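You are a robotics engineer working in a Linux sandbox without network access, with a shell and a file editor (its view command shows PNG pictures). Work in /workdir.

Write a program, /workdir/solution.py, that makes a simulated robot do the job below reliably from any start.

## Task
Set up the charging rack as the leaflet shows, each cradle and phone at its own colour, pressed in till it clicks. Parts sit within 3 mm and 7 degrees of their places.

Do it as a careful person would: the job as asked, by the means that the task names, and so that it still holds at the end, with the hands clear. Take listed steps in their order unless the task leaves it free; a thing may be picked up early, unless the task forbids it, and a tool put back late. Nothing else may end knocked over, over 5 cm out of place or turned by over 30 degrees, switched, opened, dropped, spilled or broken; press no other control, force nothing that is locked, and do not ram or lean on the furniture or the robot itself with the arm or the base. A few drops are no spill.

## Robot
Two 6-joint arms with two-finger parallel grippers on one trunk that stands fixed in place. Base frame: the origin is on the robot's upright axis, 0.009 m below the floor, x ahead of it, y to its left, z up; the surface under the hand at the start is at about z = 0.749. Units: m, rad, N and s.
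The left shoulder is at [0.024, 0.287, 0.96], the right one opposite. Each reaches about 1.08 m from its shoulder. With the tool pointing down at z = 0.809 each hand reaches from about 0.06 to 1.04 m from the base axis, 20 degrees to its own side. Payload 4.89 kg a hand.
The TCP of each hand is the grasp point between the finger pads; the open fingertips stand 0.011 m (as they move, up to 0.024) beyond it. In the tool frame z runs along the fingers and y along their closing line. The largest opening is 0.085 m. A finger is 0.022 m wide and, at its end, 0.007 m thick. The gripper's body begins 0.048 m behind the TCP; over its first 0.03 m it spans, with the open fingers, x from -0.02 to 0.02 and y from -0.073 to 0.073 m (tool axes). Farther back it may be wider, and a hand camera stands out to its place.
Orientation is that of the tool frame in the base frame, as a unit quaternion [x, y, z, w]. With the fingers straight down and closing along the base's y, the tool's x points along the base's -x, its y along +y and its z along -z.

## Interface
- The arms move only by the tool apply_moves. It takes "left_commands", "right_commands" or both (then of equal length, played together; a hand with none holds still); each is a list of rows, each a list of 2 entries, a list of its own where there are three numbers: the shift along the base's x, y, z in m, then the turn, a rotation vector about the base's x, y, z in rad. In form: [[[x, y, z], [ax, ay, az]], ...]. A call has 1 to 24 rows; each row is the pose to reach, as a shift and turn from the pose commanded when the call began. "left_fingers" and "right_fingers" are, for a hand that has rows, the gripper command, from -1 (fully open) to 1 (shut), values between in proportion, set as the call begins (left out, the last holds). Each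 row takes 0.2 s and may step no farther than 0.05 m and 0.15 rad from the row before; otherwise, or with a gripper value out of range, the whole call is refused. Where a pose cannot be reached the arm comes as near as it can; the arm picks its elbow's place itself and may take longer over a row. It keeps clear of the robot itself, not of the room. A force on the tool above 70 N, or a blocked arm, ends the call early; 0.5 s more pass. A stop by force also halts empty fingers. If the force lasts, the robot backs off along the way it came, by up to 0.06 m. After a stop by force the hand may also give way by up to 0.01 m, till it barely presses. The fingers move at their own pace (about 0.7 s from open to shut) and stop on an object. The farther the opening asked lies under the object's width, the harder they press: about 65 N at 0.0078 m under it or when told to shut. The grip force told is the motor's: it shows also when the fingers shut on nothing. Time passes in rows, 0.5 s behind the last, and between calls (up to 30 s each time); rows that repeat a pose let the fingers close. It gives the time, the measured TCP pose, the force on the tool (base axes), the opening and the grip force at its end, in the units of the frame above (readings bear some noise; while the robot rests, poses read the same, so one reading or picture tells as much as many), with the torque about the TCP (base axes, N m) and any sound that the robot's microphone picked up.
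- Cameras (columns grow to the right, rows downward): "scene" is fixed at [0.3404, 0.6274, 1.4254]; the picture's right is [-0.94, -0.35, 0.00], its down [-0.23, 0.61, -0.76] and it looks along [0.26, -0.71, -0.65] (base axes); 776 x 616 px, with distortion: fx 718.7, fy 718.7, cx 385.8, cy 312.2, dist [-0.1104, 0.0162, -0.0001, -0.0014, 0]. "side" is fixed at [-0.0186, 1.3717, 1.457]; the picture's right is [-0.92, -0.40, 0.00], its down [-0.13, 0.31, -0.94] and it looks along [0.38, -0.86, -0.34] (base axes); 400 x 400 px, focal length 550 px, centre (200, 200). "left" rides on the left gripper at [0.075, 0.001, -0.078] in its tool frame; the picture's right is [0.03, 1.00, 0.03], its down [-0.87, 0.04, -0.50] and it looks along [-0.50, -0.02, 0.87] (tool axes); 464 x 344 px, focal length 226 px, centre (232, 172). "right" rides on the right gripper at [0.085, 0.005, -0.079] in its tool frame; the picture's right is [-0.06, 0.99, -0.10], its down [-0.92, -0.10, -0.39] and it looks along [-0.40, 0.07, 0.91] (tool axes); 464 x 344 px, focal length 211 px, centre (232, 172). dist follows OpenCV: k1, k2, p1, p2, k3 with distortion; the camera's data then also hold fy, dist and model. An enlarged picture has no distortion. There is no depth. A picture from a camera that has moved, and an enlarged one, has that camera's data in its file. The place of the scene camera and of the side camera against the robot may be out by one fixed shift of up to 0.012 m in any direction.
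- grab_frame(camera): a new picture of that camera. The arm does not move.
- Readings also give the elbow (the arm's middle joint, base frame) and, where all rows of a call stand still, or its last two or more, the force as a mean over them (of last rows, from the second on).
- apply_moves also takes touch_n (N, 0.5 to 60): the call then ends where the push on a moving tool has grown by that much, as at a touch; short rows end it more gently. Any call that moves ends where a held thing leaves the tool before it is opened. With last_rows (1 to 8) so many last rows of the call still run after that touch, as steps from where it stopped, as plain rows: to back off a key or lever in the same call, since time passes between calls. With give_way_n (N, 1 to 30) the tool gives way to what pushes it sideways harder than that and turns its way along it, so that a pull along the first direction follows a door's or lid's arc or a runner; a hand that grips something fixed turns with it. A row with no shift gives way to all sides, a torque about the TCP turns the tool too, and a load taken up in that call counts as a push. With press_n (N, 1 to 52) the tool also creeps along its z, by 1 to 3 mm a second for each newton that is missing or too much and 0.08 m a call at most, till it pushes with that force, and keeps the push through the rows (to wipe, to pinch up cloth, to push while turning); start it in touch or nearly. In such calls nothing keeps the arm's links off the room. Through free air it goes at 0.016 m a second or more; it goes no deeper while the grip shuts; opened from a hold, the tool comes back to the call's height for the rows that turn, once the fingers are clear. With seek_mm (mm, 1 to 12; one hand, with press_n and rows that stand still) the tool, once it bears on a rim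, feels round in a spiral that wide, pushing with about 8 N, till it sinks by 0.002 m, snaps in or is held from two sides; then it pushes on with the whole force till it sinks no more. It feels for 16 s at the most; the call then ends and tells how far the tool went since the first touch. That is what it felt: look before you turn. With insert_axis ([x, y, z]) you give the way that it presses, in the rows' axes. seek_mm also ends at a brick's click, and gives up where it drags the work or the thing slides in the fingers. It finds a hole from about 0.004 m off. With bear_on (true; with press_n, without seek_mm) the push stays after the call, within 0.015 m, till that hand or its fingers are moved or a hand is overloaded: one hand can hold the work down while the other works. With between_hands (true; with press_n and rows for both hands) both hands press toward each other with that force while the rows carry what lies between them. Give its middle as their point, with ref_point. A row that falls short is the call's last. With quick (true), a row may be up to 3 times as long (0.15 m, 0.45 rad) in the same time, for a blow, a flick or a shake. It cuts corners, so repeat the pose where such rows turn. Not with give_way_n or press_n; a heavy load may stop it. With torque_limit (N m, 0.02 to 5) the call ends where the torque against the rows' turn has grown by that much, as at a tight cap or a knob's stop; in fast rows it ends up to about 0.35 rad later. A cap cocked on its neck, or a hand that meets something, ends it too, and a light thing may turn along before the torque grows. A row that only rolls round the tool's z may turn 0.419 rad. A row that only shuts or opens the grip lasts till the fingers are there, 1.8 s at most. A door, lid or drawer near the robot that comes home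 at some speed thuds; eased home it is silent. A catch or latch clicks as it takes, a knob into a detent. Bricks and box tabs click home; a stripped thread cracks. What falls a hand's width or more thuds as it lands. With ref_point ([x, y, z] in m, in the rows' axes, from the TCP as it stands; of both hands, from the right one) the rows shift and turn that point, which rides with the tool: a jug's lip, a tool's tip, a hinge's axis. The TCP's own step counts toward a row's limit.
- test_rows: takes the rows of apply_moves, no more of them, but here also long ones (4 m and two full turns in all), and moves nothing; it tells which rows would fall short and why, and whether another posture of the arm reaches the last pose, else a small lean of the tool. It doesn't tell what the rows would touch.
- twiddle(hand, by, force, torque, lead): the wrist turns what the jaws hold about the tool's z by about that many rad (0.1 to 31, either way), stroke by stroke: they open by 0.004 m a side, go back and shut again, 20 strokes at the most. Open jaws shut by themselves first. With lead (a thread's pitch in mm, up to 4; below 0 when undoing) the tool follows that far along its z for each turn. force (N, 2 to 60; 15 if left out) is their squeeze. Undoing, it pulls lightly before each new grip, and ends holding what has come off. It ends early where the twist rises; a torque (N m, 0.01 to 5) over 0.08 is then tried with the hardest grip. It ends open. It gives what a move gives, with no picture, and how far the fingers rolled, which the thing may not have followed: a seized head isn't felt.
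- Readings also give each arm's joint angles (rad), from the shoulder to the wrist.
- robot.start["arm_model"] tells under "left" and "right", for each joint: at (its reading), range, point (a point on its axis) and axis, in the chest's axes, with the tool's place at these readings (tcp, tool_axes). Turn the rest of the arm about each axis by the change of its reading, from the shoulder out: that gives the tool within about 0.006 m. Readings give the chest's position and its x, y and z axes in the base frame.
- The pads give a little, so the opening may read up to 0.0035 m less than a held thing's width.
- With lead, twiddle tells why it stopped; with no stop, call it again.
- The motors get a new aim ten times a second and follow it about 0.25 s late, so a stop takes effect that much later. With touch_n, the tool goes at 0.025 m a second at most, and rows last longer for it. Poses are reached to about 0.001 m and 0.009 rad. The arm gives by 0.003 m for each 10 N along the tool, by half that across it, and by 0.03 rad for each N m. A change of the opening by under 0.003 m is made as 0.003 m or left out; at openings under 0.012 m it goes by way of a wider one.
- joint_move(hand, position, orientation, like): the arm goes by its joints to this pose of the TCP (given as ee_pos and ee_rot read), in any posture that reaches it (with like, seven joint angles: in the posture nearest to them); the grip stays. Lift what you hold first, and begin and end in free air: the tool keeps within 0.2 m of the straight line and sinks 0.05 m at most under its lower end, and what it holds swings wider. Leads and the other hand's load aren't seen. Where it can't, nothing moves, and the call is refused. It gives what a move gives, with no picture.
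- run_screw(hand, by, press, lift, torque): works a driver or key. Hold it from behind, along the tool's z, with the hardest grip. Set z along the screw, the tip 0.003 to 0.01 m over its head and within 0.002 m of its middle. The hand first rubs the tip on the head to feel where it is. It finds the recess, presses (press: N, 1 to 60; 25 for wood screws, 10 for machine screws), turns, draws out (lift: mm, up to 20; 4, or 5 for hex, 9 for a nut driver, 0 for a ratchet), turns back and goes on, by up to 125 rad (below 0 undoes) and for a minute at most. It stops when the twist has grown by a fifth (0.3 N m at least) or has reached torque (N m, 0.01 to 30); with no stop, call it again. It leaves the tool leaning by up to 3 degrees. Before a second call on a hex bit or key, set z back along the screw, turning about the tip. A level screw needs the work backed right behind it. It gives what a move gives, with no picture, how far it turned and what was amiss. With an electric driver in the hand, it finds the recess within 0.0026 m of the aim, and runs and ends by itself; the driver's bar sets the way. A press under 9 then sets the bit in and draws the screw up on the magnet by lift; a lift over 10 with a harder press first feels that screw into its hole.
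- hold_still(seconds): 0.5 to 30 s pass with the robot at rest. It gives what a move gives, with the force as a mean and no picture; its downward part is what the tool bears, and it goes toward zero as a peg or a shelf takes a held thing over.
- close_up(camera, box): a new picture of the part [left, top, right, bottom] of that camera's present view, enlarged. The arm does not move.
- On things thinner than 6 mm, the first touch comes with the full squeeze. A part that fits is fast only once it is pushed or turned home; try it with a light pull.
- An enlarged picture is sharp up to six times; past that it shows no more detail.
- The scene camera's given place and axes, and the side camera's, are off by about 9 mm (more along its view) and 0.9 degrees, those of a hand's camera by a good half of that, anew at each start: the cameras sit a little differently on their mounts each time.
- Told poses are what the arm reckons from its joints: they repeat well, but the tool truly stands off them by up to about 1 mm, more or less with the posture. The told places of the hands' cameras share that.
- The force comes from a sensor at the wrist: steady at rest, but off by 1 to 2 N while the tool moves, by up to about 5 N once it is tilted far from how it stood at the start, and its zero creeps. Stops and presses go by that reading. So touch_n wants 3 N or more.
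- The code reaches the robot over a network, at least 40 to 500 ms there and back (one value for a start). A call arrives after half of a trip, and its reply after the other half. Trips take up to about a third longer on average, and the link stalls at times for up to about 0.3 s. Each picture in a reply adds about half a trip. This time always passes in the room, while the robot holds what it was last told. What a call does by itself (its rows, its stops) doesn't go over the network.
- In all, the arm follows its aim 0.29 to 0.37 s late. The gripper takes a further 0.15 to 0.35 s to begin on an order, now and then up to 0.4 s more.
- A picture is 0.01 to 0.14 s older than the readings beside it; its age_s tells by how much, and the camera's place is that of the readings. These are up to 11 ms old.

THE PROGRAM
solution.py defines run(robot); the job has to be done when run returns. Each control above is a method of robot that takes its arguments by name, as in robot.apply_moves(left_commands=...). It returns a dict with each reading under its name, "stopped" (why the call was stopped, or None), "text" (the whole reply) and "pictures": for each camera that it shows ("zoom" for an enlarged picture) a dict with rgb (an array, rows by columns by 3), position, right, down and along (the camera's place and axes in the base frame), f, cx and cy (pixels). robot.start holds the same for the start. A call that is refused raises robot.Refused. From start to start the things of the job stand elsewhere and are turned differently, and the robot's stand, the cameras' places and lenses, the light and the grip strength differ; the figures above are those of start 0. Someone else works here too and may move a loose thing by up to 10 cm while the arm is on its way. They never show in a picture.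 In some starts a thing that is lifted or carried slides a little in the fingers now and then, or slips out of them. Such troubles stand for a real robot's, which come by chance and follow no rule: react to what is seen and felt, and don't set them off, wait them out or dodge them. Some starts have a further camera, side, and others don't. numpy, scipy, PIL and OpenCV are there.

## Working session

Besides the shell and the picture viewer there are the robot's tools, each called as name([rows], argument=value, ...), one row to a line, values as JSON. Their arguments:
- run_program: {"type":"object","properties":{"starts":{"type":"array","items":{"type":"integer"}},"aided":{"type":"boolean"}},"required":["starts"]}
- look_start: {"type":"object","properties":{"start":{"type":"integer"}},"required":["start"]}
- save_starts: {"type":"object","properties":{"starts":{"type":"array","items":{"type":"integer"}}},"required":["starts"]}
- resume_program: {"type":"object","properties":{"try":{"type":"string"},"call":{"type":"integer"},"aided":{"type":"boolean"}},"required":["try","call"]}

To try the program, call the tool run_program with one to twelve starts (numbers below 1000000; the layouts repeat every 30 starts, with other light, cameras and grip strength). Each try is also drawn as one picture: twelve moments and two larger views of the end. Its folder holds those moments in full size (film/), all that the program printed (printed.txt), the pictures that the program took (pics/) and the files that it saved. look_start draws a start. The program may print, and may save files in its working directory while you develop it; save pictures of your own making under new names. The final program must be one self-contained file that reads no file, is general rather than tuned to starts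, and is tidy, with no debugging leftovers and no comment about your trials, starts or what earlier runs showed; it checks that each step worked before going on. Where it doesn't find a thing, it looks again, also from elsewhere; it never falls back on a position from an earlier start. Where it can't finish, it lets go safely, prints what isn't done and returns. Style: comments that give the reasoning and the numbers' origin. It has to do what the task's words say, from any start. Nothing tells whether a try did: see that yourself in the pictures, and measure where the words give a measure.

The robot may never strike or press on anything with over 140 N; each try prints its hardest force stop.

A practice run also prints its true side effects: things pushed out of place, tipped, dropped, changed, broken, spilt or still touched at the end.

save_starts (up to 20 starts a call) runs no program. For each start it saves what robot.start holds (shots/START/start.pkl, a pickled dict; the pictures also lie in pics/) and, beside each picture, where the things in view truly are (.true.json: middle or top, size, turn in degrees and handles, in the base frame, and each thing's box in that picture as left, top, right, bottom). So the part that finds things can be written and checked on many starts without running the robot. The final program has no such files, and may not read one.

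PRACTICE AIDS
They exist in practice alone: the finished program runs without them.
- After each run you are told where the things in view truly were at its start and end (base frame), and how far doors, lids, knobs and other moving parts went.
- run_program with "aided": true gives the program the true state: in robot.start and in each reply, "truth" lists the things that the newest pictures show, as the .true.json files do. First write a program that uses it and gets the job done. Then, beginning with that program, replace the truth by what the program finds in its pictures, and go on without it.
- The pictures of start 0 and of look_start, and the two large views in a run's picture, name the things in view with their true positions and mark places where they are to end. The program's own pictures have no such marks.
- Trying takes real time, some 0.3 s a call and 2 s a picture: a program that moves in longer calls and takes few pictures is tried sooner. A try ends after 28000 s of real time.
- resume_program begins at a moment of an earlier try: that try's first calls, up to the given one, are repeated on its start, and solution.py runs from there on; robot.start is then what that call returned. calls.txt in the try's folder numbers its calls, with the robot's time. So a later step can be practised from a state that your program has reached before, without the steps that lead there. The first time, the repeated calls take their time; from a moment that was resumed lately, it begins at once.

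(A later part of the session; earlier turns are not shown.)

```bash
cd /workdir && cat src/h_job.py
```

```text
# ----------------------------------------------------------------------------------- the job

FOUND = {'cradle': 0.4, 'divider': 0.25, 'phone': 0.18}
# Where a part meets its seat's rim, it is tried again so far off, across and along.
RETRIES = 0.0012 * np.array([(0, 0), (0, 0), (0, 1), (1, 0), (0, -1), (-1, 0), (1, 1), (-1, -1), (1, -1), (-1, 1),
                             (0, 2), (0, -2), (2, 0), (-2, 0)])


class Job:
    def __init__(self, robot):
        self.left, self.right = Arm(robot, 'left'), Arm(robot, 'right')
        self.left.partner, self.right.partner = self.right, self.left
        self.rack = None
        self.mat = None  # the rack's pose at the start, which tells where the rest of the kit lies
        self.parts = []
        self.grasp = None  # of the part in work

    @property
    def safe_height(self):
        """For the TCP: the fingertips then pass 0.04 m over a seated phone."""
        return (TABLE_GUESS if self.mat is None else self.mat[2, 3]) + 0.22

    @property
    def meeting_point(self):
        """For hand-overs: over the free mat before the rack, with the hands above the phones."""
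        return transform(self.mat, (-0.15, 0, 0.19))

    def fixtures(self):
        """Boxes for the table, the mat (0.003 m thick), the leaflet that leans behind it, and the
        clips. The two tops count as 0.002 m lower, so that fingertips may go right down to them."""
        scale = self.rack.scale
        boxes = [(make_pose((0, 0, -0.105)), (1, 1, 0.1)),
                 (make_pose((-0.075 * scale, 0, -0.012)), (0.152 * scale, 0.295 * scale, 0.01)),
                 (make_pose((0.27, 0, 0.15), turn([0, 0.6, 0])), (0.02, 0.3, 0.2))]
        for kind, (count, pitch, apart, half) in CLIPS.items():
            boxes += [(make_pose(scale * np.add(ROWS[kind], ((k - (count - 1) / 2) * pitch, end * apart, half[2]))),
                       scale * np.array(half)) for k in range(count) for end in (-1, 1)]
        return [(self.mat @ pose, np.array(half)) for pose, half in boxes]

    def others(self, part):
        return [self.rack] + [other for other in self.parts if other is not part and other.pose is not None]

    def obstacles(self, part):
        return self.fixtures + [other.box for other in self.others(part)]

    def match(self, part, views):
        return Match(part, views, self.others(part), self.mat)

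    def park(self, arm):
        """Out of the other arm's way: in front of its own shoulder, well above the table."""
        rest = make_pose([0.38, 0.33 * arm.side, TABLE_GUESS + 0.3], TOOL_DOWN)
        if norm(arm.tool[:3, 3] - rest[:3, 3]) > 0.01:
            arm.travel(rest, self.safe_height)

    def aim(self, arm, target, eye, yaw):
        # Three rows of rest let the arm settle; a picture is up to 0.14 s older than its pose.
        end = arm.viewing_pose(target, eye, yaw)
        arm.travel(end, min(self.safe_height, end[2, 3]), rest=3)

    def spot_rack(self):
        """A first, rough place of the rack. Each view from 0.4 m up takes in most of the table."""
        for arm in (self.right, self.left):
            self.park(arm.partner)
            for x, y in ((0.66, 0), (0.8, -0.15), (0.8, 0.15), (0.5, 0.15), (0.5, -0.15), (0.66, 0.3 * arm.side)):
                target = np.array([x, y, TABLE_GUESS + RACK_SIZE[2]])
                self.aim(arm, target, target + (-0.12, 0, 0.4), 0)
                row = find_label_row(arm.picture(box_corners(make_pose(target), (0.25, 0.35, 0))), target)
                if row:
                    return Rack(*row)
        raise Trouble('the rack is nowhere to be seen')

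    def calibrate_camera(self, arm, rough):
        """Rolling the hand shows the camera's offset across the tool, leaning it the offset along
        the tool, and shifting it along the rack the camera's own turn."""
        self.park(arm.partner)
        sightings = []
        for eye, aside, yaw in (((-0.08, 0, 0.32), 0, 0), ((0, 0.06, 0.28), 0, -1.3), ((-0.06, 0.14, 0.27), 0, 0),
                                ((-0.06, 0.07, 0.28), 0.07, 0), ((-0.17, 0, 0.22), 0, 0), ((-0.02, 0, 0.22), 0, 0),
                                ((-0.06, -0.07, 0.28), -0.07, 0), ((-0.06, -0.14, 0.27), 0, 0), ((0, -0.06, 0.28), 0, 1.3)):
            middle, axes = rough.labels[2], rough.pose[:3, :3]
            self.aim(arm, middle + aside * axes[:, 1], middle + axes @ eye, rough.yaw + yaw)
            view = arm.picture(box_corners(make_pose(middle, axes), (0.05, 0.14, 0)))
            row = find_label_row(view, middle)
            found = Rack(*row).measure(view) if row else {}
            if len(found) >= 3:
                sightings.append((view, Rack(*row), found))
        if len(sightings) < 6:
            raise Trouble('the %s camera does not see the labels well' % arm.name)
        return calibrate(arm, sightings)

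    def prepare(self):
        rough = self.spot_rack()
        self.rack = self.calibrate_camera(self.right, rough)
        self.mat = self.rack.pose.copy()
        self.calibrate_camera(self.left, self.rack)

    def follow_rack(self, *views):
        """Bring the rack and what sits in it up to date, from the first view that shows enough."""
        seen = any(self.rack.track(view) for view in views)
        for part in self.parts:
            if part.place is not None:
                part.pose = self.rack.seat(part.kind, part.place)
        return seen

    def find_rack_again(self):
        """Look at the labels from the front, where nothing in the rack hides them."""
        for arm, aside in ((self.right, 0), (self.left, 0.06), (self.right, -0.06)):
            middle = self.rack.labels[2]
            self.park(arm.partner)
            arm.grip(FULL_OPENING)
            self.aim(arm, middle, middle + self.rack.pose[:3, :3] @ (-0.16, aside, 0.32), self.rack.yaw)
            view = arm.picture(box_corners(make_pose(middle), (0.1, 0.22, 0)))
            row = find_label_row(view, middle)
            if row and abs(row[1] / PITCH - self.rack.scale) < 0.02:
                self.rack = Rack(row[0], self.rack.scale * PITCH)
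            if self.follow_rack(view):
                return

    def look_round(self, centre, height, half=(0.08, 0.16)):
        """Seven views of a patch of the mat from a ring above it, by the arm on that side."""
        side = transform(inv(self.mat), centre)[1]
        arm = self.left if (side if abs(side) > 0.12 else centre[1]) > 0 else self.right
        self.park(arm.partner)
        arm.grip(FULL_OPENING)
        # The picture's long side goes along the rows, which run fore and aft at the mat's ends.
        yaw = np.arctan2(self.mat[1, 0], self.mat[0, 0]) + (arm.side * np.pi / 2 if abs(side) > 0.12 else 0)
        space = box_corners(make_pose(centre + height / 2 * UP, turn(yaw * UP)), (*half, height / 2))
        views = []
        for angle in np.arange(7) * 2 * np.pi / 7:
            ring = turn(yaw * UP) @ (0.09 * np.cos(angle), 0.13 * np.sin(angle), 0)
            eye = centre + ring + turn(yaw * UP) @ (-0.04, 0, 0.31 + height / 3)
            self.aim(arm, centre + 0.3 * ring + 0.6 * height * UP, eye, yaw)
            views.append(arm.picture(space))
        return views

    def take_stock(self):
        """Find the parts that stand in their rows."""
        for kind, row in ROWS.items():
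            centre = self.rack.point(row)
            views = self.look_round(centre, PART_SIZE[kind][2])
            parts = [Part(kind, colour, self.rack.scale, None) for colour in ([None] * 6 if kind == 'divider' else range(5))]
            self.parts += parts
            for part in parts:
                part.pose = self.match(part, views).search(centre, standing=True)[1]
            # Once more, now that it is known which of them hide each other.
            for part in parts:
                match = self.match(part, views)
                score, pose = match.settle(part.pose, part.pose, STANDING)
                part.pose, part.last_seen = match.way_round(pose) if score > FOUND[kind] else None, centre
                debug('  stock', part, '%.2f' % score, match.merit * 100 if part.pose is not None else '')

    def survey(self, centre):
        """Look round a spot: check the loose parts there, and search for the lost ones."""
        centre = np.append(centre[:2], self.mat[2, 3])
        views = self.look_round(centre, 0.08, (0.12, 0.18))
        self.follow_rack(*views)
        for part in self.parts:
            if part.pose is not None and not part.latched and norm(part.pose[:2, 3] - centre[:2]) < 0.14:
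                score, pose = self.match(part, views).refine(part.pose, TUMBLED / 2)
                distance, angle = distance_and_angle(pose, part.pose)
                debug('  review', part, part.place, '%.2f %.1f %.1f' % (score, distance * 1000, np.degrees(angle)))
                clear = score > FOUND[part.kind]
                if part.place is None:
                    if not clear:
                        part.lose()
                    elif distance > 0.002 or angle > 0.05:
                        part.pose = levelled(pose)
                # Between the phones, only a strip of a seated divider shows.
                elif score < FOUND[part.kind] / 3.5 or clear and (distance > 0.005 or angle > 0.12):
                    part.troubles += 1
                    part.lose()
        for part in self.parts:
            if part.pose is None:
                match = self.match(part, views)
                _, part.pose = max((match.search(centre, standing) for standing in (True, False)), key=lambda found: found[0])
                match = self.match(part, views)
                score, pose = match.settle(part.pose, part.pose, TUMBLED)
                part.pose = levelled(match.way_round(pose)) if score > FOUND[part.kind] else None
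                debug('  search', part, '%.2f' % score, pose[:3, 3] * 1000, part.pose is not None and part.pose[2, :3] * 100)

    def find_lost_parts(self):
        """Look for each where it was last, and then all over the mat."""
        for part in self.parts:
            if part.pose is None and part.troubles < MOST_TROUBLES:
                for centre in [part.last_seen, *transform(self.mat, [*ROWS.values(), (0.05, 0, 0)])]:
                    self.survey(centre)
                    if part.pose is not None:
                        break
                else:
                    part.troubles = MOST_TROUBLES

    def free_seat(self, part):
        """The index of the seat that a part can go to now, or None."""
        taken = {(other.kind, other.place) for other in self.parts}
        if part.kind == 'phone' and ('cradle', part.colour) not in taken:
            return None
        loose = [other.box for other in self.others(part)[1:] if other.place is None]
        for index in range(6) if part.colour is None else [part.colour]:
            seat = self.rack.seat(part.kind, index)
            way_in = np.array([seat, shifted(seat, HOVER * UP)])
            if (part.kind, index) not in taken and clearance(way_in, [(np.eye(4), part.half)], loose).min() > 0.002:
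                return index
        return None

    def goals(self, part):
        """Cradles and dividers fit either way round."""
        seat = self.rack.seat(part.kind, self.free_seat(part))
        return [seat] if part.kind == 'phone' else [seat, seat @ make_pose(0, turn(np.pi * UP))]

    def arms_for(self, part):
        """The arm on the side of the part's row comes first."""
        return (self.left, self.right) if part.kind == 'divider' else (self.right, self.left)

    def first_stop(self, grasp):
        """Where the tool takes a part: over its seat or, without a goal, to the other hand."""
        return self.showing_poses(grasp)[0] if grasp.goal is None else shifted(grasp.goal @ grasp.hold, HOVER * UP)

    def choose(self, kind):
        """The grasp for the next part of a kind, or None. What lies on the rack goes first, then
        what can go straight to its seat, and last what needs a hand-over. The rack is filled from
        the right, which keeps the view of each seat free, unless that takes a much poorer grasp."""
        waiting = [part for part in self.parts if part.kind == kind and part.place is None and part.pose is not None
                   and part.troubles < MOST_TROUBLES and self.free_seat(part) is not None]
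        on_rack = [part for part in waiting if box_gap(part.pose[None], part.half, *self.rack.box)[0] < 0.01]
        uncovered = [part for part in waiting if clearance(shifted(part.pose, 0.008 * UP)[None], [(np.eye(4), part.half)],
                                                           self.obstacles(part))[0] > -0.002]
        for parts, straight in itertools.product((on_rack, uncovered, waiting), (True, False)):
            grasps = [grasp for part in parts if part.pose[2, 2] > 0.7 or not straight for grasp in
                      grasps_for(part, self.goals(part) if straight else [], self.arms_for(part), self.obstacles(part))]
            first = min(map(self.free_seat, parts), default=None)
            for grasp in grasps:  # chance keeps a grasp that failed from being tried for ever
                grasp.cost += 1.2 * (self.free_seat(grasp.part) != first) + max(grasp.part.troubles - 1, 0) * RANDOM.uniform(0, 2)
            for grasp in sorted(grasps, key=lambda grasp: grasp.cost):
                grasp.route = carry_route(grasp, self.first_stop(grasp), self.obstacles(grasp.part))
                if grasp.route:
                    return grasp
        return None

    def look_again(self):
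        """Make sure, from just above it, that the part is still where it was."""
        part = self.grasp.part
        match = self.match(part, [self.grasp.arm.picture(box_corners(part.pose, part.half + 0.012))])
        score, pose = match.settle(part.pose, part.pose, TUMBLED / 6)
        rival = match.refine(part.pose, STANDING * (2, 5, 1, 1, 1, 1))[0]
        debug('  again %.2f %.2f' % (score, rival), (inv(part.pose) @ pose)[:3, 3] * 1000)
        if score < max(FOUND[part.kind] / 2, rival - 0.15 * (1 + part.troubles)):
            raise Trouble('it has been moved')
        part.pose = pose

    def pick(self):
        grasp = self.grasp
        arm, part, opening = grasp.arm, grasp.part, grasp.opening(grasp.play)
        tool = part.pose @ grasp.hold
        out = way_out(tool)
        clear = ((box_corners(*part.box) - transform(tool, (0, 0, tip_reach(opening)))) @ out).max()
        above = shifted(tool, (clear + 0.015) * out)
        self.park(arm.partner)
        arm.grip(opening)
        arm.travel(above, self.safe_height, rest=2)
        self.look_again()
        tool = part.pose @ grasp.hold
        arm.move(shifted(tool, (clear + 0.01) * out))
        # A flat part slips away under fingertips that are not right down beside it.
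        arm.feel(shifted(tool, -0.005 * grasp.pinching * out), 4, step=0.002 if grasp.pinching else 0.005)
        short = (arm.tool[:3, 3] - tool[:3, 3]) @ out
        debug('  short %.1f' % (short * 1000))
        if short < 0.002:
            grasp.close()
        if not grasp.holding:
            arm.grip(opening)
            arm.back_off(above[:3, 3] - arm.tool[:3, 3])
            raise Trouble('the fingers did not get round it')

    def carry(self, end, planned=None):
        grasp = self.grasp
        grasp.part.pose = grasp.arm.tool @ inv(grasp.hold)
        route = carry_route(grasp, end, self.obstacles(grasp.part)) or planned
        if not route:
            raise Trouble('there is no free way for it')
        grasp.arm.move(*route, pace=0.8)

    def measure_hold(self, views):
        """Correct the hold from views of the held part."""
        grasp = self.grasp
        if not grasp.holding:
            raise Trouble('it slipped out of the fingers')
        grasp.part.pose = guess = grasp.arm.tool @ inv(grasp.hold)
        match = self.match(grasp.part, views)
        score, pose = match.refine(guess, grasp.spread)
        debug('  held %.2f' % score, (inv(guess) @ pose)[:3, 3] * 1000, np.degrees(turn_between(np.eye(4), inv(guess) @ pose)))
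        if score < FOUND[grasp.part.kind] / 2:
            raise Trouble('it is not seen in the fingers')
        grasp.part.pose = match.way_round(pose)
        debug('  merit', match.merit * 100, 'FLIPPED' if distance_and_angle(pose, grasp.part.pose)[1] > 1 else '')
        grasp.hold = inv(grasp.part.pose) @ grasp.arm.tool

    def watch(self):
        """A view of the held part by the free hand. A part slides along the pads, so the best eye
        looks along their closing line, with the part's corners and some labels in sight."""
        grasp = self.grasp
        watcher, tool = grasp.arm.partner, grasp.arm.tool
        corners = box_corners(tool @ inv(grasp.hold), grasp.part.half)
        labels = self.rack.labels + 0.001 * UP
        target = (2 * corners.mean(0) + labels[2]) / 3
        boxes = self.obstacles(grasp.part) + grasp.arm.standing_boxes
        choices = []
        for bearing, height in itertools.product(np.radians([75, 55, 35]), np.radians([35, 45, 55])):
            way = turn((self.rack.yaw - watcher.side * bearing) * UP) @ (-np.cos(height), 0, np.sin(height))
            pose = watcher.viewing_pose(target, target + 0.28 * way, self.rack.yaw)
            eye = (pose @ watcher.mount)[:3, 3]
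            corners_seen, labels_seen = ((first_hit(eye, marks, boxes) > 1).mean() for marks in (corners, labels))
            room = clearance(pose[None], watcher.boxes(watcher.opening), boxes)[0]
            choices.append((2 * corners_seen + 2 * min(labels_seen, 0.6) + abs(unit(eye - target) @ tool[:3, 1])
                            - 20 * shortfall(room, 0.03), pose))
        watcher.travel(max(choices, key=lambda choice: choice[0])[1], self.safe_height, rest=3)
        nearest = np.argsort(norm(labels - corners.mean(0), axis=1))[:3]
        return watcher.picture(np.vstack([box_corners(tool @ inv(grasp.hold), grasp.part.half + 0.015),
                                          box_corners(make_pose(labels[nearest].mean(0), self.rack.pose[:3, :3]), (0.015, 0.07, 0))]))

    def showing_poses(self, grasp):
        """Tool poses that hold the part out to the other hand, 60 degrees from the vertical, and
        turn it so that each side comes into view."""
        axes = turn([-grasp.arm.side * np.pi / 3, 0, 0]) @ TOOL_DOWN
        roll = grasp.arm.posture(make_pose(self.meeting_point, axes)).roll
        turned = axes @ turn((roll + np.array([[-1.7], [-0.57], [0.57], [1.7]])) * UP)
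        return make_pose(self.meeting_point - turned @ inv(grasp.hold)[:3, 3], turned)

    def inspect(self):
        grasp, centre = self.grasp, self.meeting_point
        arm, watcher, poses = grasp.arm, grasp.arm.partner, self.showing_poses(grasp)
        self.aim(watcher, centre, centre + (0, 0.26 * watcher.side, 0.14), 0)
        shots = []
        for pose in poses:
            arm.move(pose, rest=3)
            shots.append((arm.tool, watcher.picture(box_corners(arm.tool @ inv(grasp.hold), grasp.part.half + 0.02))))
        for tool, view in shots:
            view.carry(arm.tool @ inv(tool))
        self.measure_hold([view for _, view in shots])

    def hand_over(self, taken):
        given = self.grasp
        pose = meeting_pose(self.meeting_point, given, taken)
        given.arm.move(pose @ given.hold, pace=0.8)
        taker, tool = taken.arm, given.arm.tool @ inv(given.hold) @ taken.hold
        taker.grip(taken.opening(TAKING_PLAY))
        taker.move(shifted(tool, -0.12 * tool[:3, 2]), shifted(tool, -0.05 * tool[:3, 2]))
        if not taker.feel(tool, 7, step=0.005):
            taken.close()
        if taken.holding:
            self.grasp = taken
        leaving = given if self.grasp is taken else taken
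        leaving.arm.grip(leaving.opening(RELEASE_PLAY))
        leaving.arm.back_off(-0.12 * leaving.arm.tool[:3, 2])
        if leaving is taken:
            raise Trouble('the other hand did not get hold of it')

    def regrasp(self):
        """Pass the part from hand to hand till one of them holds it as its seat requires."""
        part, finals = self.grasp.part, []
        for part.pose in self.goals(part):
            finals += grasps_for(part, [part.pose], self.arms_for(part), self.obstacles(part))
        finals = sorted((grasp for grasp in finals if grasp.axis == 0), key=lambda grasp: grasp.cost)
        for _ in range(5):
            self.inspect()
            self.hand_over(next_grasp(self.grasp, finals))
            if self.grasp.goal is not None:
                self.park(self.grasp.arm.partner)
                return
        raise Trouble('it cannot be turned the right way up')

    def insert(self):
        grasp = self.grasp
        arm, part, index = grasp.arm, grasp.part, self.free_seat(grasp.part)
        depth = part.scale * (POCKET_DEPTH if part.kind == 'phone' else BAY_DEPTH)
        way_round = inv(self.rack.seat(part.kind, index)) @ grasp.goal
        self.carry(self.first_stop(grasp), grasp.route)
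        for retry in RETRIES:
            side_view = self.watch()
            own_view = arm.picture(np.vstack([box_corners(arm.tool @ inv(grasp.hold), part.half + 0.01),
                                              box_corners(*self.rack.box)]))
            tracked = self.follow_rack(own_view, side_view)
            for view in (own_view, side_view):
                self.rack.anchor(view)
            self.measure_hold([side_view, own_view])
            seated = self.rack.seat(part.kind, index) @ make_pose((*retry, 0)) @ way_round @ grasp.hold
            if distance_and_angle(seated, arm.tool)[1] > 0.35:
                raise Trouble('it is held the wrong way')
            arm.sounds.clear()
            arm.move(shifted(seated, (depth + 0.008) * UP))
            arm.move(shifted(seated, (depth + 0.003) * UP))
            arm.feel(shifted(seated, -0.003 * UP), 7, step=0.002)
            proud = arm.tool[2, 3] - seated[2, 3]
            debug('  proud %.1f' % (proud * 1000), arm.sounds, '' if tracked else 'UNTRACKED')
            if proud < depth - 0.003 or arm.clicked:
                break
            arm.move(shifted(arm.tool, 0.02 * UP))
        else:
            raise Trouble('it does not go into its seat')
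        arm.press(PUSH_IN_GRIP[part.kind], proud + 0.001)
        arm.grip(grasp.opening(RELEASE_PLAY))
        part.pose, part.place = self.rack.seat(part.kind, index), index
        arm.back_off((GRIP_DEPTH[part.kind] + 0.012) * UP)
        if part.kind != 'divider' and not arm.clicked:
            self.press_home(arm, part)
        part.latched = arm.clicked

    def press_home(self, arm, part):
        """Press on the middle of a part's top with the fingertips till it clicks. That takes up to
        49 N. Where the hand has to lean, it is the tips' lower corner that goes in the middle."""
        opening = 0.012 if part.kind == 'cradle' else 0  # a tip on each side of a cradle's pocket
        top, obstacles, tools = transform(part.pose, part.half * UP), self.obstacles(part), []
        for closing, tilt in itertools.product((part.pose[:3, 0], -part.pose[:3, 0]), TILTS):
            fingers = turn(tilt * closing) @ -UP
            across = np.cross(closing, fingers)
            tools.append(make_pose(top - tip_reach(opening) * fingers + 0.011 * np.sign(across[2].round(3)) * across,
                                   np.column_stack([across, closing, fingers])))
        tools = np.array(tools)
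        cost = strain(arm, tools, obstacles) + 8 * tools[:, 2, 2] + 0.2 * norm(turn_between(arm.tool, tools), axis=1)
        cost[clearance(tools, arm.boxes(opening), obstacles) < LEAST_GAP] = np.inf
        if np.isinf(cost).all():
            raise Trouble('it is out of reach for pressing')
        tool = tools[cost.argmin()]
        arm.grip(opening)
        for force in (56, 60, 60):
            swings = distance_and_angle(tool, arm.tool)[1] > 0.6
            arm.travel(shifted(tool, 0.012 * UP), self.safe_height if swings else 0)
            arm.feel(shifted(tool, -0.003 * UP), 5, step=0.002)
            debug('  touch %.1f' % ((arm.tool[2, 3] - tool[2, 3]) * 1000), 'tilt', tool[2, 2])
            arm.press(force, 0.007)
            arm.back_off(0.02 * UP)
            if arm.clicked:
                return

    def set_down(self):
        """Stand or lay the held part on the freest spot of the mat before the rack."""
        grasp = self.grasp
        arm, part = grasp.arm, grasp.part
        poses = np.array([self.mat @ make_pose((x, y, np.abs(axes[2]) @ part.half), axes) for axes in QUARTER_TURNS
                          for x in (-0.12, -0.15) for y in np.linspace(-0.12, 0.12, 25)])
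        tools, obstacles = poses @ grasp.hold, self.obstacles(part)
        room = clearance(tools, grasp.load + grasp.hand(RELEASE_PLAY), obstacles[2:])
        cost = strain(arm, tools, obstacles) + norm(turn_between(arm.tool, tools), axis=1) - 60 * room
        tool = tools[cost.argmin()]
        self.park(arm.partner)
        self.carry(shifted(tool, HOVER * UP))
        arm.feel(shifted(tool, -0.005 * UP), 4, step=0.002)

    def let_go(self):
        """After a trouble: free the hands, and forget where the part in work is."""
        grasp = self.grasp
        arm, part = grasp.arm, grasp.part
        if arm.opening < grasp.width + 0.0025:
            if grasp.holding:
                try:
                    self.set_down()
                except Trouble:
                    if grasp.holding:  # lower it on the spot, then
                        arm.feel(shifted(arm.tool, (self.mat[2, 3] - arm.tool[2, 3]) * UP), 5)
            part.pose = arm.tool @ inv(grasp.hold)
            if grasp.holding:
                arm.grip(grasp.opening(RELEASE_PLAY))
                arm.back_off(0.04 * way_out(arm.tool))
        if part.place is None:
            part.lose()
        self.park(arm.partner)
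        self.park(arm)

    def fit_next_part(self):
        """One part more, in the leaflet's order; tells whether there was one to fit."""
        if self.grasp is not None:
            self.let_go()
            self.grasp = None
            self.find_rack_again()
        self.find_lost_parts()
        self.grasp = next(filter(None, map(self.choose, ROWS)), None)
        if self.grasp is None:
            return False
        debug(self.grasp.arm.robot.last['t'], self.grasp.part, self.grasp.arm.name, 'cost %.1f axis %d' % (self.grasp.cost, self.grasp.axis), self.grasp.hold[:3, 2], 'HANDOVER' * (self.grasp.goal is None))
        self.pick()
        if self.grasp.goal is None:
            self.carry(self.first_stop(self.grasp), self.grasp.route)
            self.regrasp()
        self.insert()
        kind, self.grasp = self.grasp.part.kind, None
        # Dividers don't click, so they are checked by eye: when all are in, and again at the end.
        if kind != 'cradle' and all(part.place is not None for part in self.parts if part.kind == kind):
            self.survey(self.rack.pose[:3, 3])
        return True

    def work(self):
        self.prepare()
        self.take_stock()
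        for _ in range(4 * MOST_TROUBLES):
            try:
                while self.fit_next_part():
                    pass
                return
            except Trouble as trouble:
                debug('  TROUBLE', trouble)
                if self.grasp is not None:
                    self.grasp.part.troubles += 1
        raise Trouble('too much went wrong')

    def undone(self):
        return [str(part) for part in self.parts if part.place is None or part.kind != 'divider' and not part.latched]


MOST_TROUBLES = 8


def levelled(pose):
    """A pose that is within 2 degrees of lying square on a level top, made exactly so."""
    up = pose[:3, np.abs(pose[2, :3]).argmax()]
    tilt = np.cross(np.sign(up[2]) * up, UP)
    return make_pose(pose[:3, 3], turn(tilt) @ pose[:3, :3]) if norm(tilt) < 0.035 else pose


def run(robot):
    job = Job(robot)
    try:
        job.work()
    except Trouble as trouble:
        print('The job is not finished: %s' % trouble)
    for part in job.undone():
        print('Not done: the %s' % part)
    for arm in (job.left, job.right):
        with contextlib.suppress(Trouble):
            job.park(arm)
```

```bash
cd /workdir && cat src/c_view.py src/d_rack.py src/e_part.py
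```

```text
# ---------------------------------------------------------------------------------- pictures

def ramp(value, zero_at, one_at):
    return np.clip((value - zero_at) / (one_at - zero_at), 0, 1)


def chroma(rgb):
    """A colour as a complex number: its angle is the hue, its size how far it is from grey."""
    return rgb @ np.exp(2j * np.pi * np.arange(3) / 3).astype(np.complex64)


def read(image, pixels, outside):
    return cv2.remap(image, pixels.astype(np.float32), None, cv2.INTER_LINEAR,
                     borderMode=cv2.BORDER_CONSTANT, borderValue=(outside,) * 4)


class View:
    """A picture from a hand's camera, with where it was taken from and where the hands stood."""

    def __init__(self, arm, picture, told=None):
        self.arm = arm
        self.hands = arm.standing_boxes + arm.partner.standing_boxes
        self.rgb = picture['rgb'].astype(np.float32)
        self.focal = picture['f']
        self.centre = np.array([picture['cx'], picture['cy']]) - 0.5  # pixel centres at integers
        self.told = told_pose(picture) if told is None else told

    @property
    def pose(self):
        return self.told @ self.arm.mount_error

    def carry(self, change):
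        """Take the view along with a held thing that it shows."""
        self.told, self.hands = change @ self.told, [(change @ pose, half) for pose, half in self.hands]

    def project(self, points):
        local = transform(inv(self.pose), points)
        return self.centre + self.focal * local[..., :2] / np.maximum(local[..., 2:], 0.005)

    def sample(self, image, points, outside=0.0):
        """An image of this view's size, read where a two-dimensional array of points appears."""
        return read(image, self.project(points), outside)

    def hull_mask(self, points):
        pixels = np.int32(self.project(points).reshape(-1, 2) + 0.5)
        return cv2.fillConvexPoly(np.zeros(self.rgb.shape[:2], np.uint8), cv2.convexHull(pixels), 1) > 0

    def box_mask(self, boxes):
        """The pixels that show any of some boxes, which may reach behind the camera."""
        height, width = self.rgb.shape[:2]
        pixels = np.dstack(np.meshgrid(np.arange(1.5, width, 4), np.arange(1.5, height, 4)))
        rays = np.dstack([(pixels - self.centre) / self.focal, np.ones(pixels.shape[:2])])
        grown = [(pose, half + 0.001) for pose, half in boxes]
        hit = np.isfinite(first_hit(self.pose[:3, 3], transform(self.pose, rays), grown))
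        return cv2.resize(np.float32(hit), (width, height)) > 0.3

    def hand_mask(self):
        return self.box_mask(self.hands)

    def balanced(self):
        """The colours scaled so that the rack's white reads 1. The exposure changes with every
        picture and is read off the teal mat, whose green is half as bright as that white."""
        rgb = cv2.GaussianBlur(self.rgb, (0, 0), 0.8) / self.arm.white
        teal = (rgb[..., 1:].min(2) > 1.35 * rgb[..., 0]) & (rgb[..., 1] > 0.15)
        return rgb * (0.48 / np.percentile(rgb[teal, 1], 70) if teal.mean() > 0.02 else 1)

    def likeness(self, colour):
        """How much each pixel looks like a label's colour, or like the dividers' dark grey for
        None: 0 to 1, or NaN where a hand is in the way."""
        rgb = self.balanced
        tint, value = chroma(rgb), rgb.max(2)
        if colour is None:
            like = ramp(np.abs(tint), 0.17, 0.04) * ramp(value, 0.75, 0.35)
        else:
            # The nearest hue wins. Besides the labels there is the mat's teal, at 187 degrees.
            off = np.abs(np.angle(tint[..., None] / np.append(self.arm.hues, np.exp(3.26j))))
            lead = np.delete(off, colour, 2).min(2) - off[..., colour]
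            like = ramp(lead, -0.15, 0.15) * ramp(np.abs(tint) / (value + 0.1), 0.1, 0.25)
        return np.where(self.hand_mask, np.nan, like).astype(np.float32)


# ---------------------------------------------------------------------------------- the rack

def find_label_row(view, near):
    """The pose of the labels' row and their pitch, or None: five tinted patches on white, of the
    labels' size and evenly spaced, along the rack's near edge. The leaflet's are far smaller."""
    step, height = 0.001, near[2]
    grid = level_grid(make_pose(near), 0.3, 0.35, step)
    plan = cv2.GaussianBlur(view.sample(view.rgb, grid), (0, 0), 1)
    # Closing along a line that is longer than a label paints it over with the white beside it.
    lines = [cv2.line(np.zeros((37, 37), np.uint8), tuple(18 + end), tuple(18 - end), 1)
             for end in np.int32(18 * turn(np.arange(6)[:, None] * np.pi / 6 * UP)[:, :2, 0])]
    white = np.max([cv2.morphologyEx(plan, cv2.MORPH_CLOSE, line) for line in lines], 0)
    tint = np.ptp(plan / (white + 5), axis=2) * (white.min(2) > 0.7 * white.max(2))
    for threshold in (0.2, 0.13, 0.28):  # pink, the palest label, has a tint of about 0.35
        tinted = cv2.morphologyEx(np.uint8(tint > threshold), cv2.MORPH_OPEN, np.ones((5, 5)))
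        _, _, stats, centres = cv2.connectedComponentsWithStats(tinted)
        area = stats[:, cv2.CC_STAT_AREA] * step ** 2 / LABEL_SIZE.prod()
        spots = grid[0, 0, :2] + step * centres[(area > 0.4) & (area < 1.7), ::-1]
        for first, last in itertools.combinations(spots, 2):
            pitch = norm(last - first) / 4
            if not 0.8 < pitch / PITCH < 1.15:
                continue
            if norm(np.linspace(first, last, 5)[:, None] - spots, axis=2).min(1).max() < 0.003:
                left = np.append(unit(last - first), 0) * np.sign(last[1] - first[1])
                axes = np.column_stack([np.cross(left, UP), left, UP])
                return make_pose([*(first + last) / 2, height], axes), pitch
    return None


def measure_label(view, pose, scale):
    """A label's middle, its colour and the white round it, from a guess within about 3 mm; None
    if it is not there whole. The middle is the centroid of its tint, which shadows hardly move."""
    size, step = LABEL_SIZE * scale, 0.00025
    patch = level_grid(np.eye(4), *(size / 2 + 0.002), step)  # the white rim is 0.0027 wide
    beyond = (np.abs(patch[..., :2]) - size / 2).max(2)
    for _ in range(4):
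        image = view.sample(view.rgb, transform(pose, patch))
        colour, white = np.median(image[beyond < -0.003], 0), np.median(image[beyond > 0.001], 0)
        tint = colour - white * (colour @ white) / (white @ white + 1)
        if norm(tint) < 0.08 * norm(colour) + 1:
            return None
        cover = np.clip(2 * (image @ tint) / (tint @ tint) - 0.5, 0, 1)
        if not cover.any():
            return None
        shift = (patch * cover[..., None]).sum((0, 1)) / cover.sum()
        pose = pose @ make_pose(shift)
    if norm(shift) > 0.0002 or cover[beyond < -0.001].mean() < 0.93 or cover[beyond > 0.001].mean() > 0.1:
        return None
    return pose[:3, 3], colour, white


class Rack:
    """The rack's pose and scale, and the seats in it."""

    def __init__(self, row, pitch):
        self.scale = pitch / PITCH
        self.pose = row @ make_pose(-self.scale * np.array([LABEL_X, 0, RACK_SIZE[2]]))

    @property
    def yaw(self):
        return np.arctan2(self.pose[1, 0], self.pose[0, 0])

    @property
    def box(self):
        half = self.scale * RACK_SIZE / 2
        return shifted(self.pose, half[2] * UP), half

    @property
    def labels(self):
        """The labels' middles, from right to left."""
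        return self.point([[LABEL_X, (bay - 2) * PITCH, RACK_SIZE[2]] for bay in range(5)])

    def point(self, unscaled):
        return transform(self.pose, self.scale * np.asarray(unscaled))

    def seat(self, kind, index):
        """A seated part's pose, counting from the right. The leaflet has all screens face right."""
        foot = RACK_SIZE[2] - BAY_DEPTH
        if kind == 'phone':
            foot += PART_SIZE['cradle'][2] - POCKET_DEPTH
        y = (index - (2.5 if kind == 'divider' else 2)) * PITCH
        return make_pose(self.point([0, y, foot + PART_SIZE[kind][2] / 2]),
                         turn((self.yaw - np.pi / 2) * UP))

    def measure(self, view):
        """What measure_label gives, by bay, for each label that a view shows whole."""
        found = {bay: measure_label(view, make_pose(middle, self.pose[:3, :3]), self.scale)
                 for bay, middle in enumerate(self.labels)}
        return {bay: label for bay, label in found.items() if label}

    def track(self, view):
        """Follow a small shift of the rack; tells whether enough labels were seen for that."""
        found = self.measure(view)
        if len(found) < 2:
            return False
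        seen, known = np.array([label[0] for label in found.values()]), self.labels[list(found)]
        arms = known - known.mean(0)
        # The added 0.001 m^2 keeps the old yaw in part where only neighbouring labels show.
        spin = turn(UP * np.cross(arms, seen - seen.mean(0))[:, 2].sum() / ((arms ** 2).sum() + 0.001))
        change = make_pose(seen.mean(0) - spin @ known.mean(0), spin)
        if norm(transform(change, known) - seen, axis=1).max() > 0.001:
            return False
        self.pose = change @ self.pose
        return True

    def anchor(self, view):
        """Shift a view so that it agrees on the labels: the two arms differ by up to 0.0015 m."""
        misses = [self.labels[bay] - label[0] for bay, label in self.measure(view).items()]
        if misses:
            view.carry(make_pose(np.mean(misses, 0)))


def calibrate(arm, sightings):
    """Fit the camera's true seat on the hand, and the rack, to the labels' pixels in many views,
    and note how that camera shows their colours."""
    guess = sightings[0][1]
    pixels = [(view, list(found), view.project([label[0] for label in found.values()]))
              for view, _, found in sightings]

    def apply(values):
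        arm.mount_error = make_pose(values[:3], turn(values[3:6]))
        return Rack(make_pose(values[6:9], turn(values[9] * UP)), values[10])

    def misses(values):
        labels = apply(values).labels
        # The task's text gives the mount's spread; a label's middle is good to about 0.15 px.
        prior = 0.15 * values[:6] / np.repeat([0.006, 0.01], 3)
        return np.concatenate([(view.project(labels[bays]) - seen).ravel()
                               for view, bays, seen in pixels] + [prior])

    start = np.r_[np.zeros(6), guess.labels[2], guess.yaw, guess.scale * PITCH]
    fit = least_squares(misses, start, x_scale=0.001, loss='soft_l1', f_scale=0.3)
    if np.median(np.abs(fit.fun)) > 0.5:
        raise Trouble('the %s camera could not be calibrated' % arm.name)
    seen = [[found[bay] for _, _, found in sightings if bay in found] for bay in range(5)]
    arm.white = np.median([white for bay in seen for _, _, white in bay], 0)
    arm.hues = chroma(np.array([np.median([colour / white for _, colour, white in bay], 0) for bay in seen]))
    return apply(fit.x)


# --------------------------------------------------------------------------------- the parts

class Part:
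    """A cradle, divider or phone. Its colour is the index of the bay whose label it matches."""

    def __init__(self, kind, colour, scale, pose):
        self.kind, self.colour, self.scale, self.pose = kind, colour, scale, pose
        self.half = scale * np.array(PART_SIZE[kind]) / 2
        self.bevel = BEVEL[kind]
        self.last_seen = None  # where to look for it while its pose is None
        self.place = None      # its seat's index, once it sits there
        self.latched = False
        self.troubles = 0

    def __str__(self):
        return self.kind if self.colour is None else '%s for bay %d from the right' % (self.kind, self.colour + 1)

    @property
    def box(self):
        return self.pose, self.half

    def lose(self):
        self.last_seen, self.pose, self.place = self.pose[:3, 3], None, None

    def resembles(self, other):
        """A phone's screen is as dark as a divider."""
        return isinstance(other, Part) and (other.colour == self.colour or (self.kind, other.kind) == ('divider', 'phone'))

    @property
    def flips(self):
        """The turns that leave its box as it is."""
        return make_pose(0, QUARTER_TURNS[norm(np.abs(QUARTER_TURNS) @ self.half - self.half, axis=1) < 1e-6])

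    @property
    def marks(self):
        """What tells those turns apart on a cradle or a phone: points in its plain colour, a darker
        point for each, the normal of their face, and by what factor they differ at least."""
        x, _, z = np.array(PART_SIZE[self.kind]) / 2
        if self.kind == 'cradle':  # the rim and the pocket
            pairs = [((0.0085 * side, y, z), (0.001 * side, y, z))
                     for side in (-1, 1) for y in np.linspace(-0.027, 0.027, 6)]
            return *self.scale * np.swapaxes(pairs, 0, 1), UP, 1.3
        # The back against the camera on it, and against what is beside it.
        pairs = [((-x, y, 0.038), (-x, y, 0.051)) for y in np.linspace(-0.006, 0.009, 6)]
        pairs += [((-x, 0.022 * side, height), (-x, 0.05 * side, height))
                  for side in (-1, 1) for height in (-0.045, -0.02, 0.02, 0.045)]
        return *self.scale * np.swapaxes(pairs, 0, 1), np.array([-1, 0, 0]), 4.5

    def edges(self):
        """The edges of the prism that is left inside the bevel, in pieces of up to 0.008 m: each
        piece's middle, its run, and the normals of the two faces that meet there."""
        x, y, z = self.half - self.bevel
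        if self.kind == 'cradle':
            profile = [(y, z), (-y, z), (-y, -z), (y, -z)]
        elif self.kind == 'divider':
            cut = self.scale * DIVIDER_CUT
            profile = [(y, z - cut), (y - cut, z), (cut - y, z), (-y, z - cut), (-y, -z), (y, -z)]
        else:
            radius = self.scale * PHONE_CORNER - self.bevel
            angles = np.radians(np.add.outer([0, 90, 180, 270], [1, 30, 60, 89]).ravel())
            outward = np.column_stack([np.cos(angles), np.sin(angles)])
            profile = np.sign(outward) * (y - radius, z - radius) + radius * outward
        corners, across = np.insert(profile, 0, 0, axis=1), np.array([1.0, 0, 0])
        ahead = np.roll(corners, -1, axis=0)
        normals = unit(np.cross(ahead - corners, across))
        edges = []
        for corner, next_corner, normal, last_normal in zip(corners, ahead, normals, np.roll(normals, 1, axis=0)):
            edges += [(corner + x * face, next_corner - corner, face, normal) for face in (across, -across)]
            edges.append((corner - x * across, 2 * x * across, last_normal, normal))
        pieces = [(start + (k + 0.5) * run / count, run / count, first, second)
                  for start, run, first, second in edges
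                  for count in [int(norm(run) / 0.008) + 1] for k in range(count)]
        return np.array(pieces).swapaxes(0, 1)

    def outline(self, poses, eye):
        """The outline as an eye sees it at each of many poses, in the part's frame: each piece's
        middle, the way outward, and its length across the line of sight (0 if it isn't on the
        outline, which it is where one of its faces looks at the eye and one away)."""
        middles, runs, first, second = self.edges
        rays = unit(middles - (eye - poses[:, None, :3, 3]) @ poses[:, :3, :3])
        on_outline = (rays * first).sum(2) * (rays * second).sum(2) < 0
        used = on_outline.any(0)
        outward = np.cross(runs[used], rays[:, used])
        length = norm(outward, axis=2) + 1e-12
        outward *= (np.sign((outward * (first + second)[used]).sum(2)) / length)[..., None]
        return middles[used] + (self.bevel - LOOKS_SMALLER) * outward, outward, length * on_outline[:, used]
```

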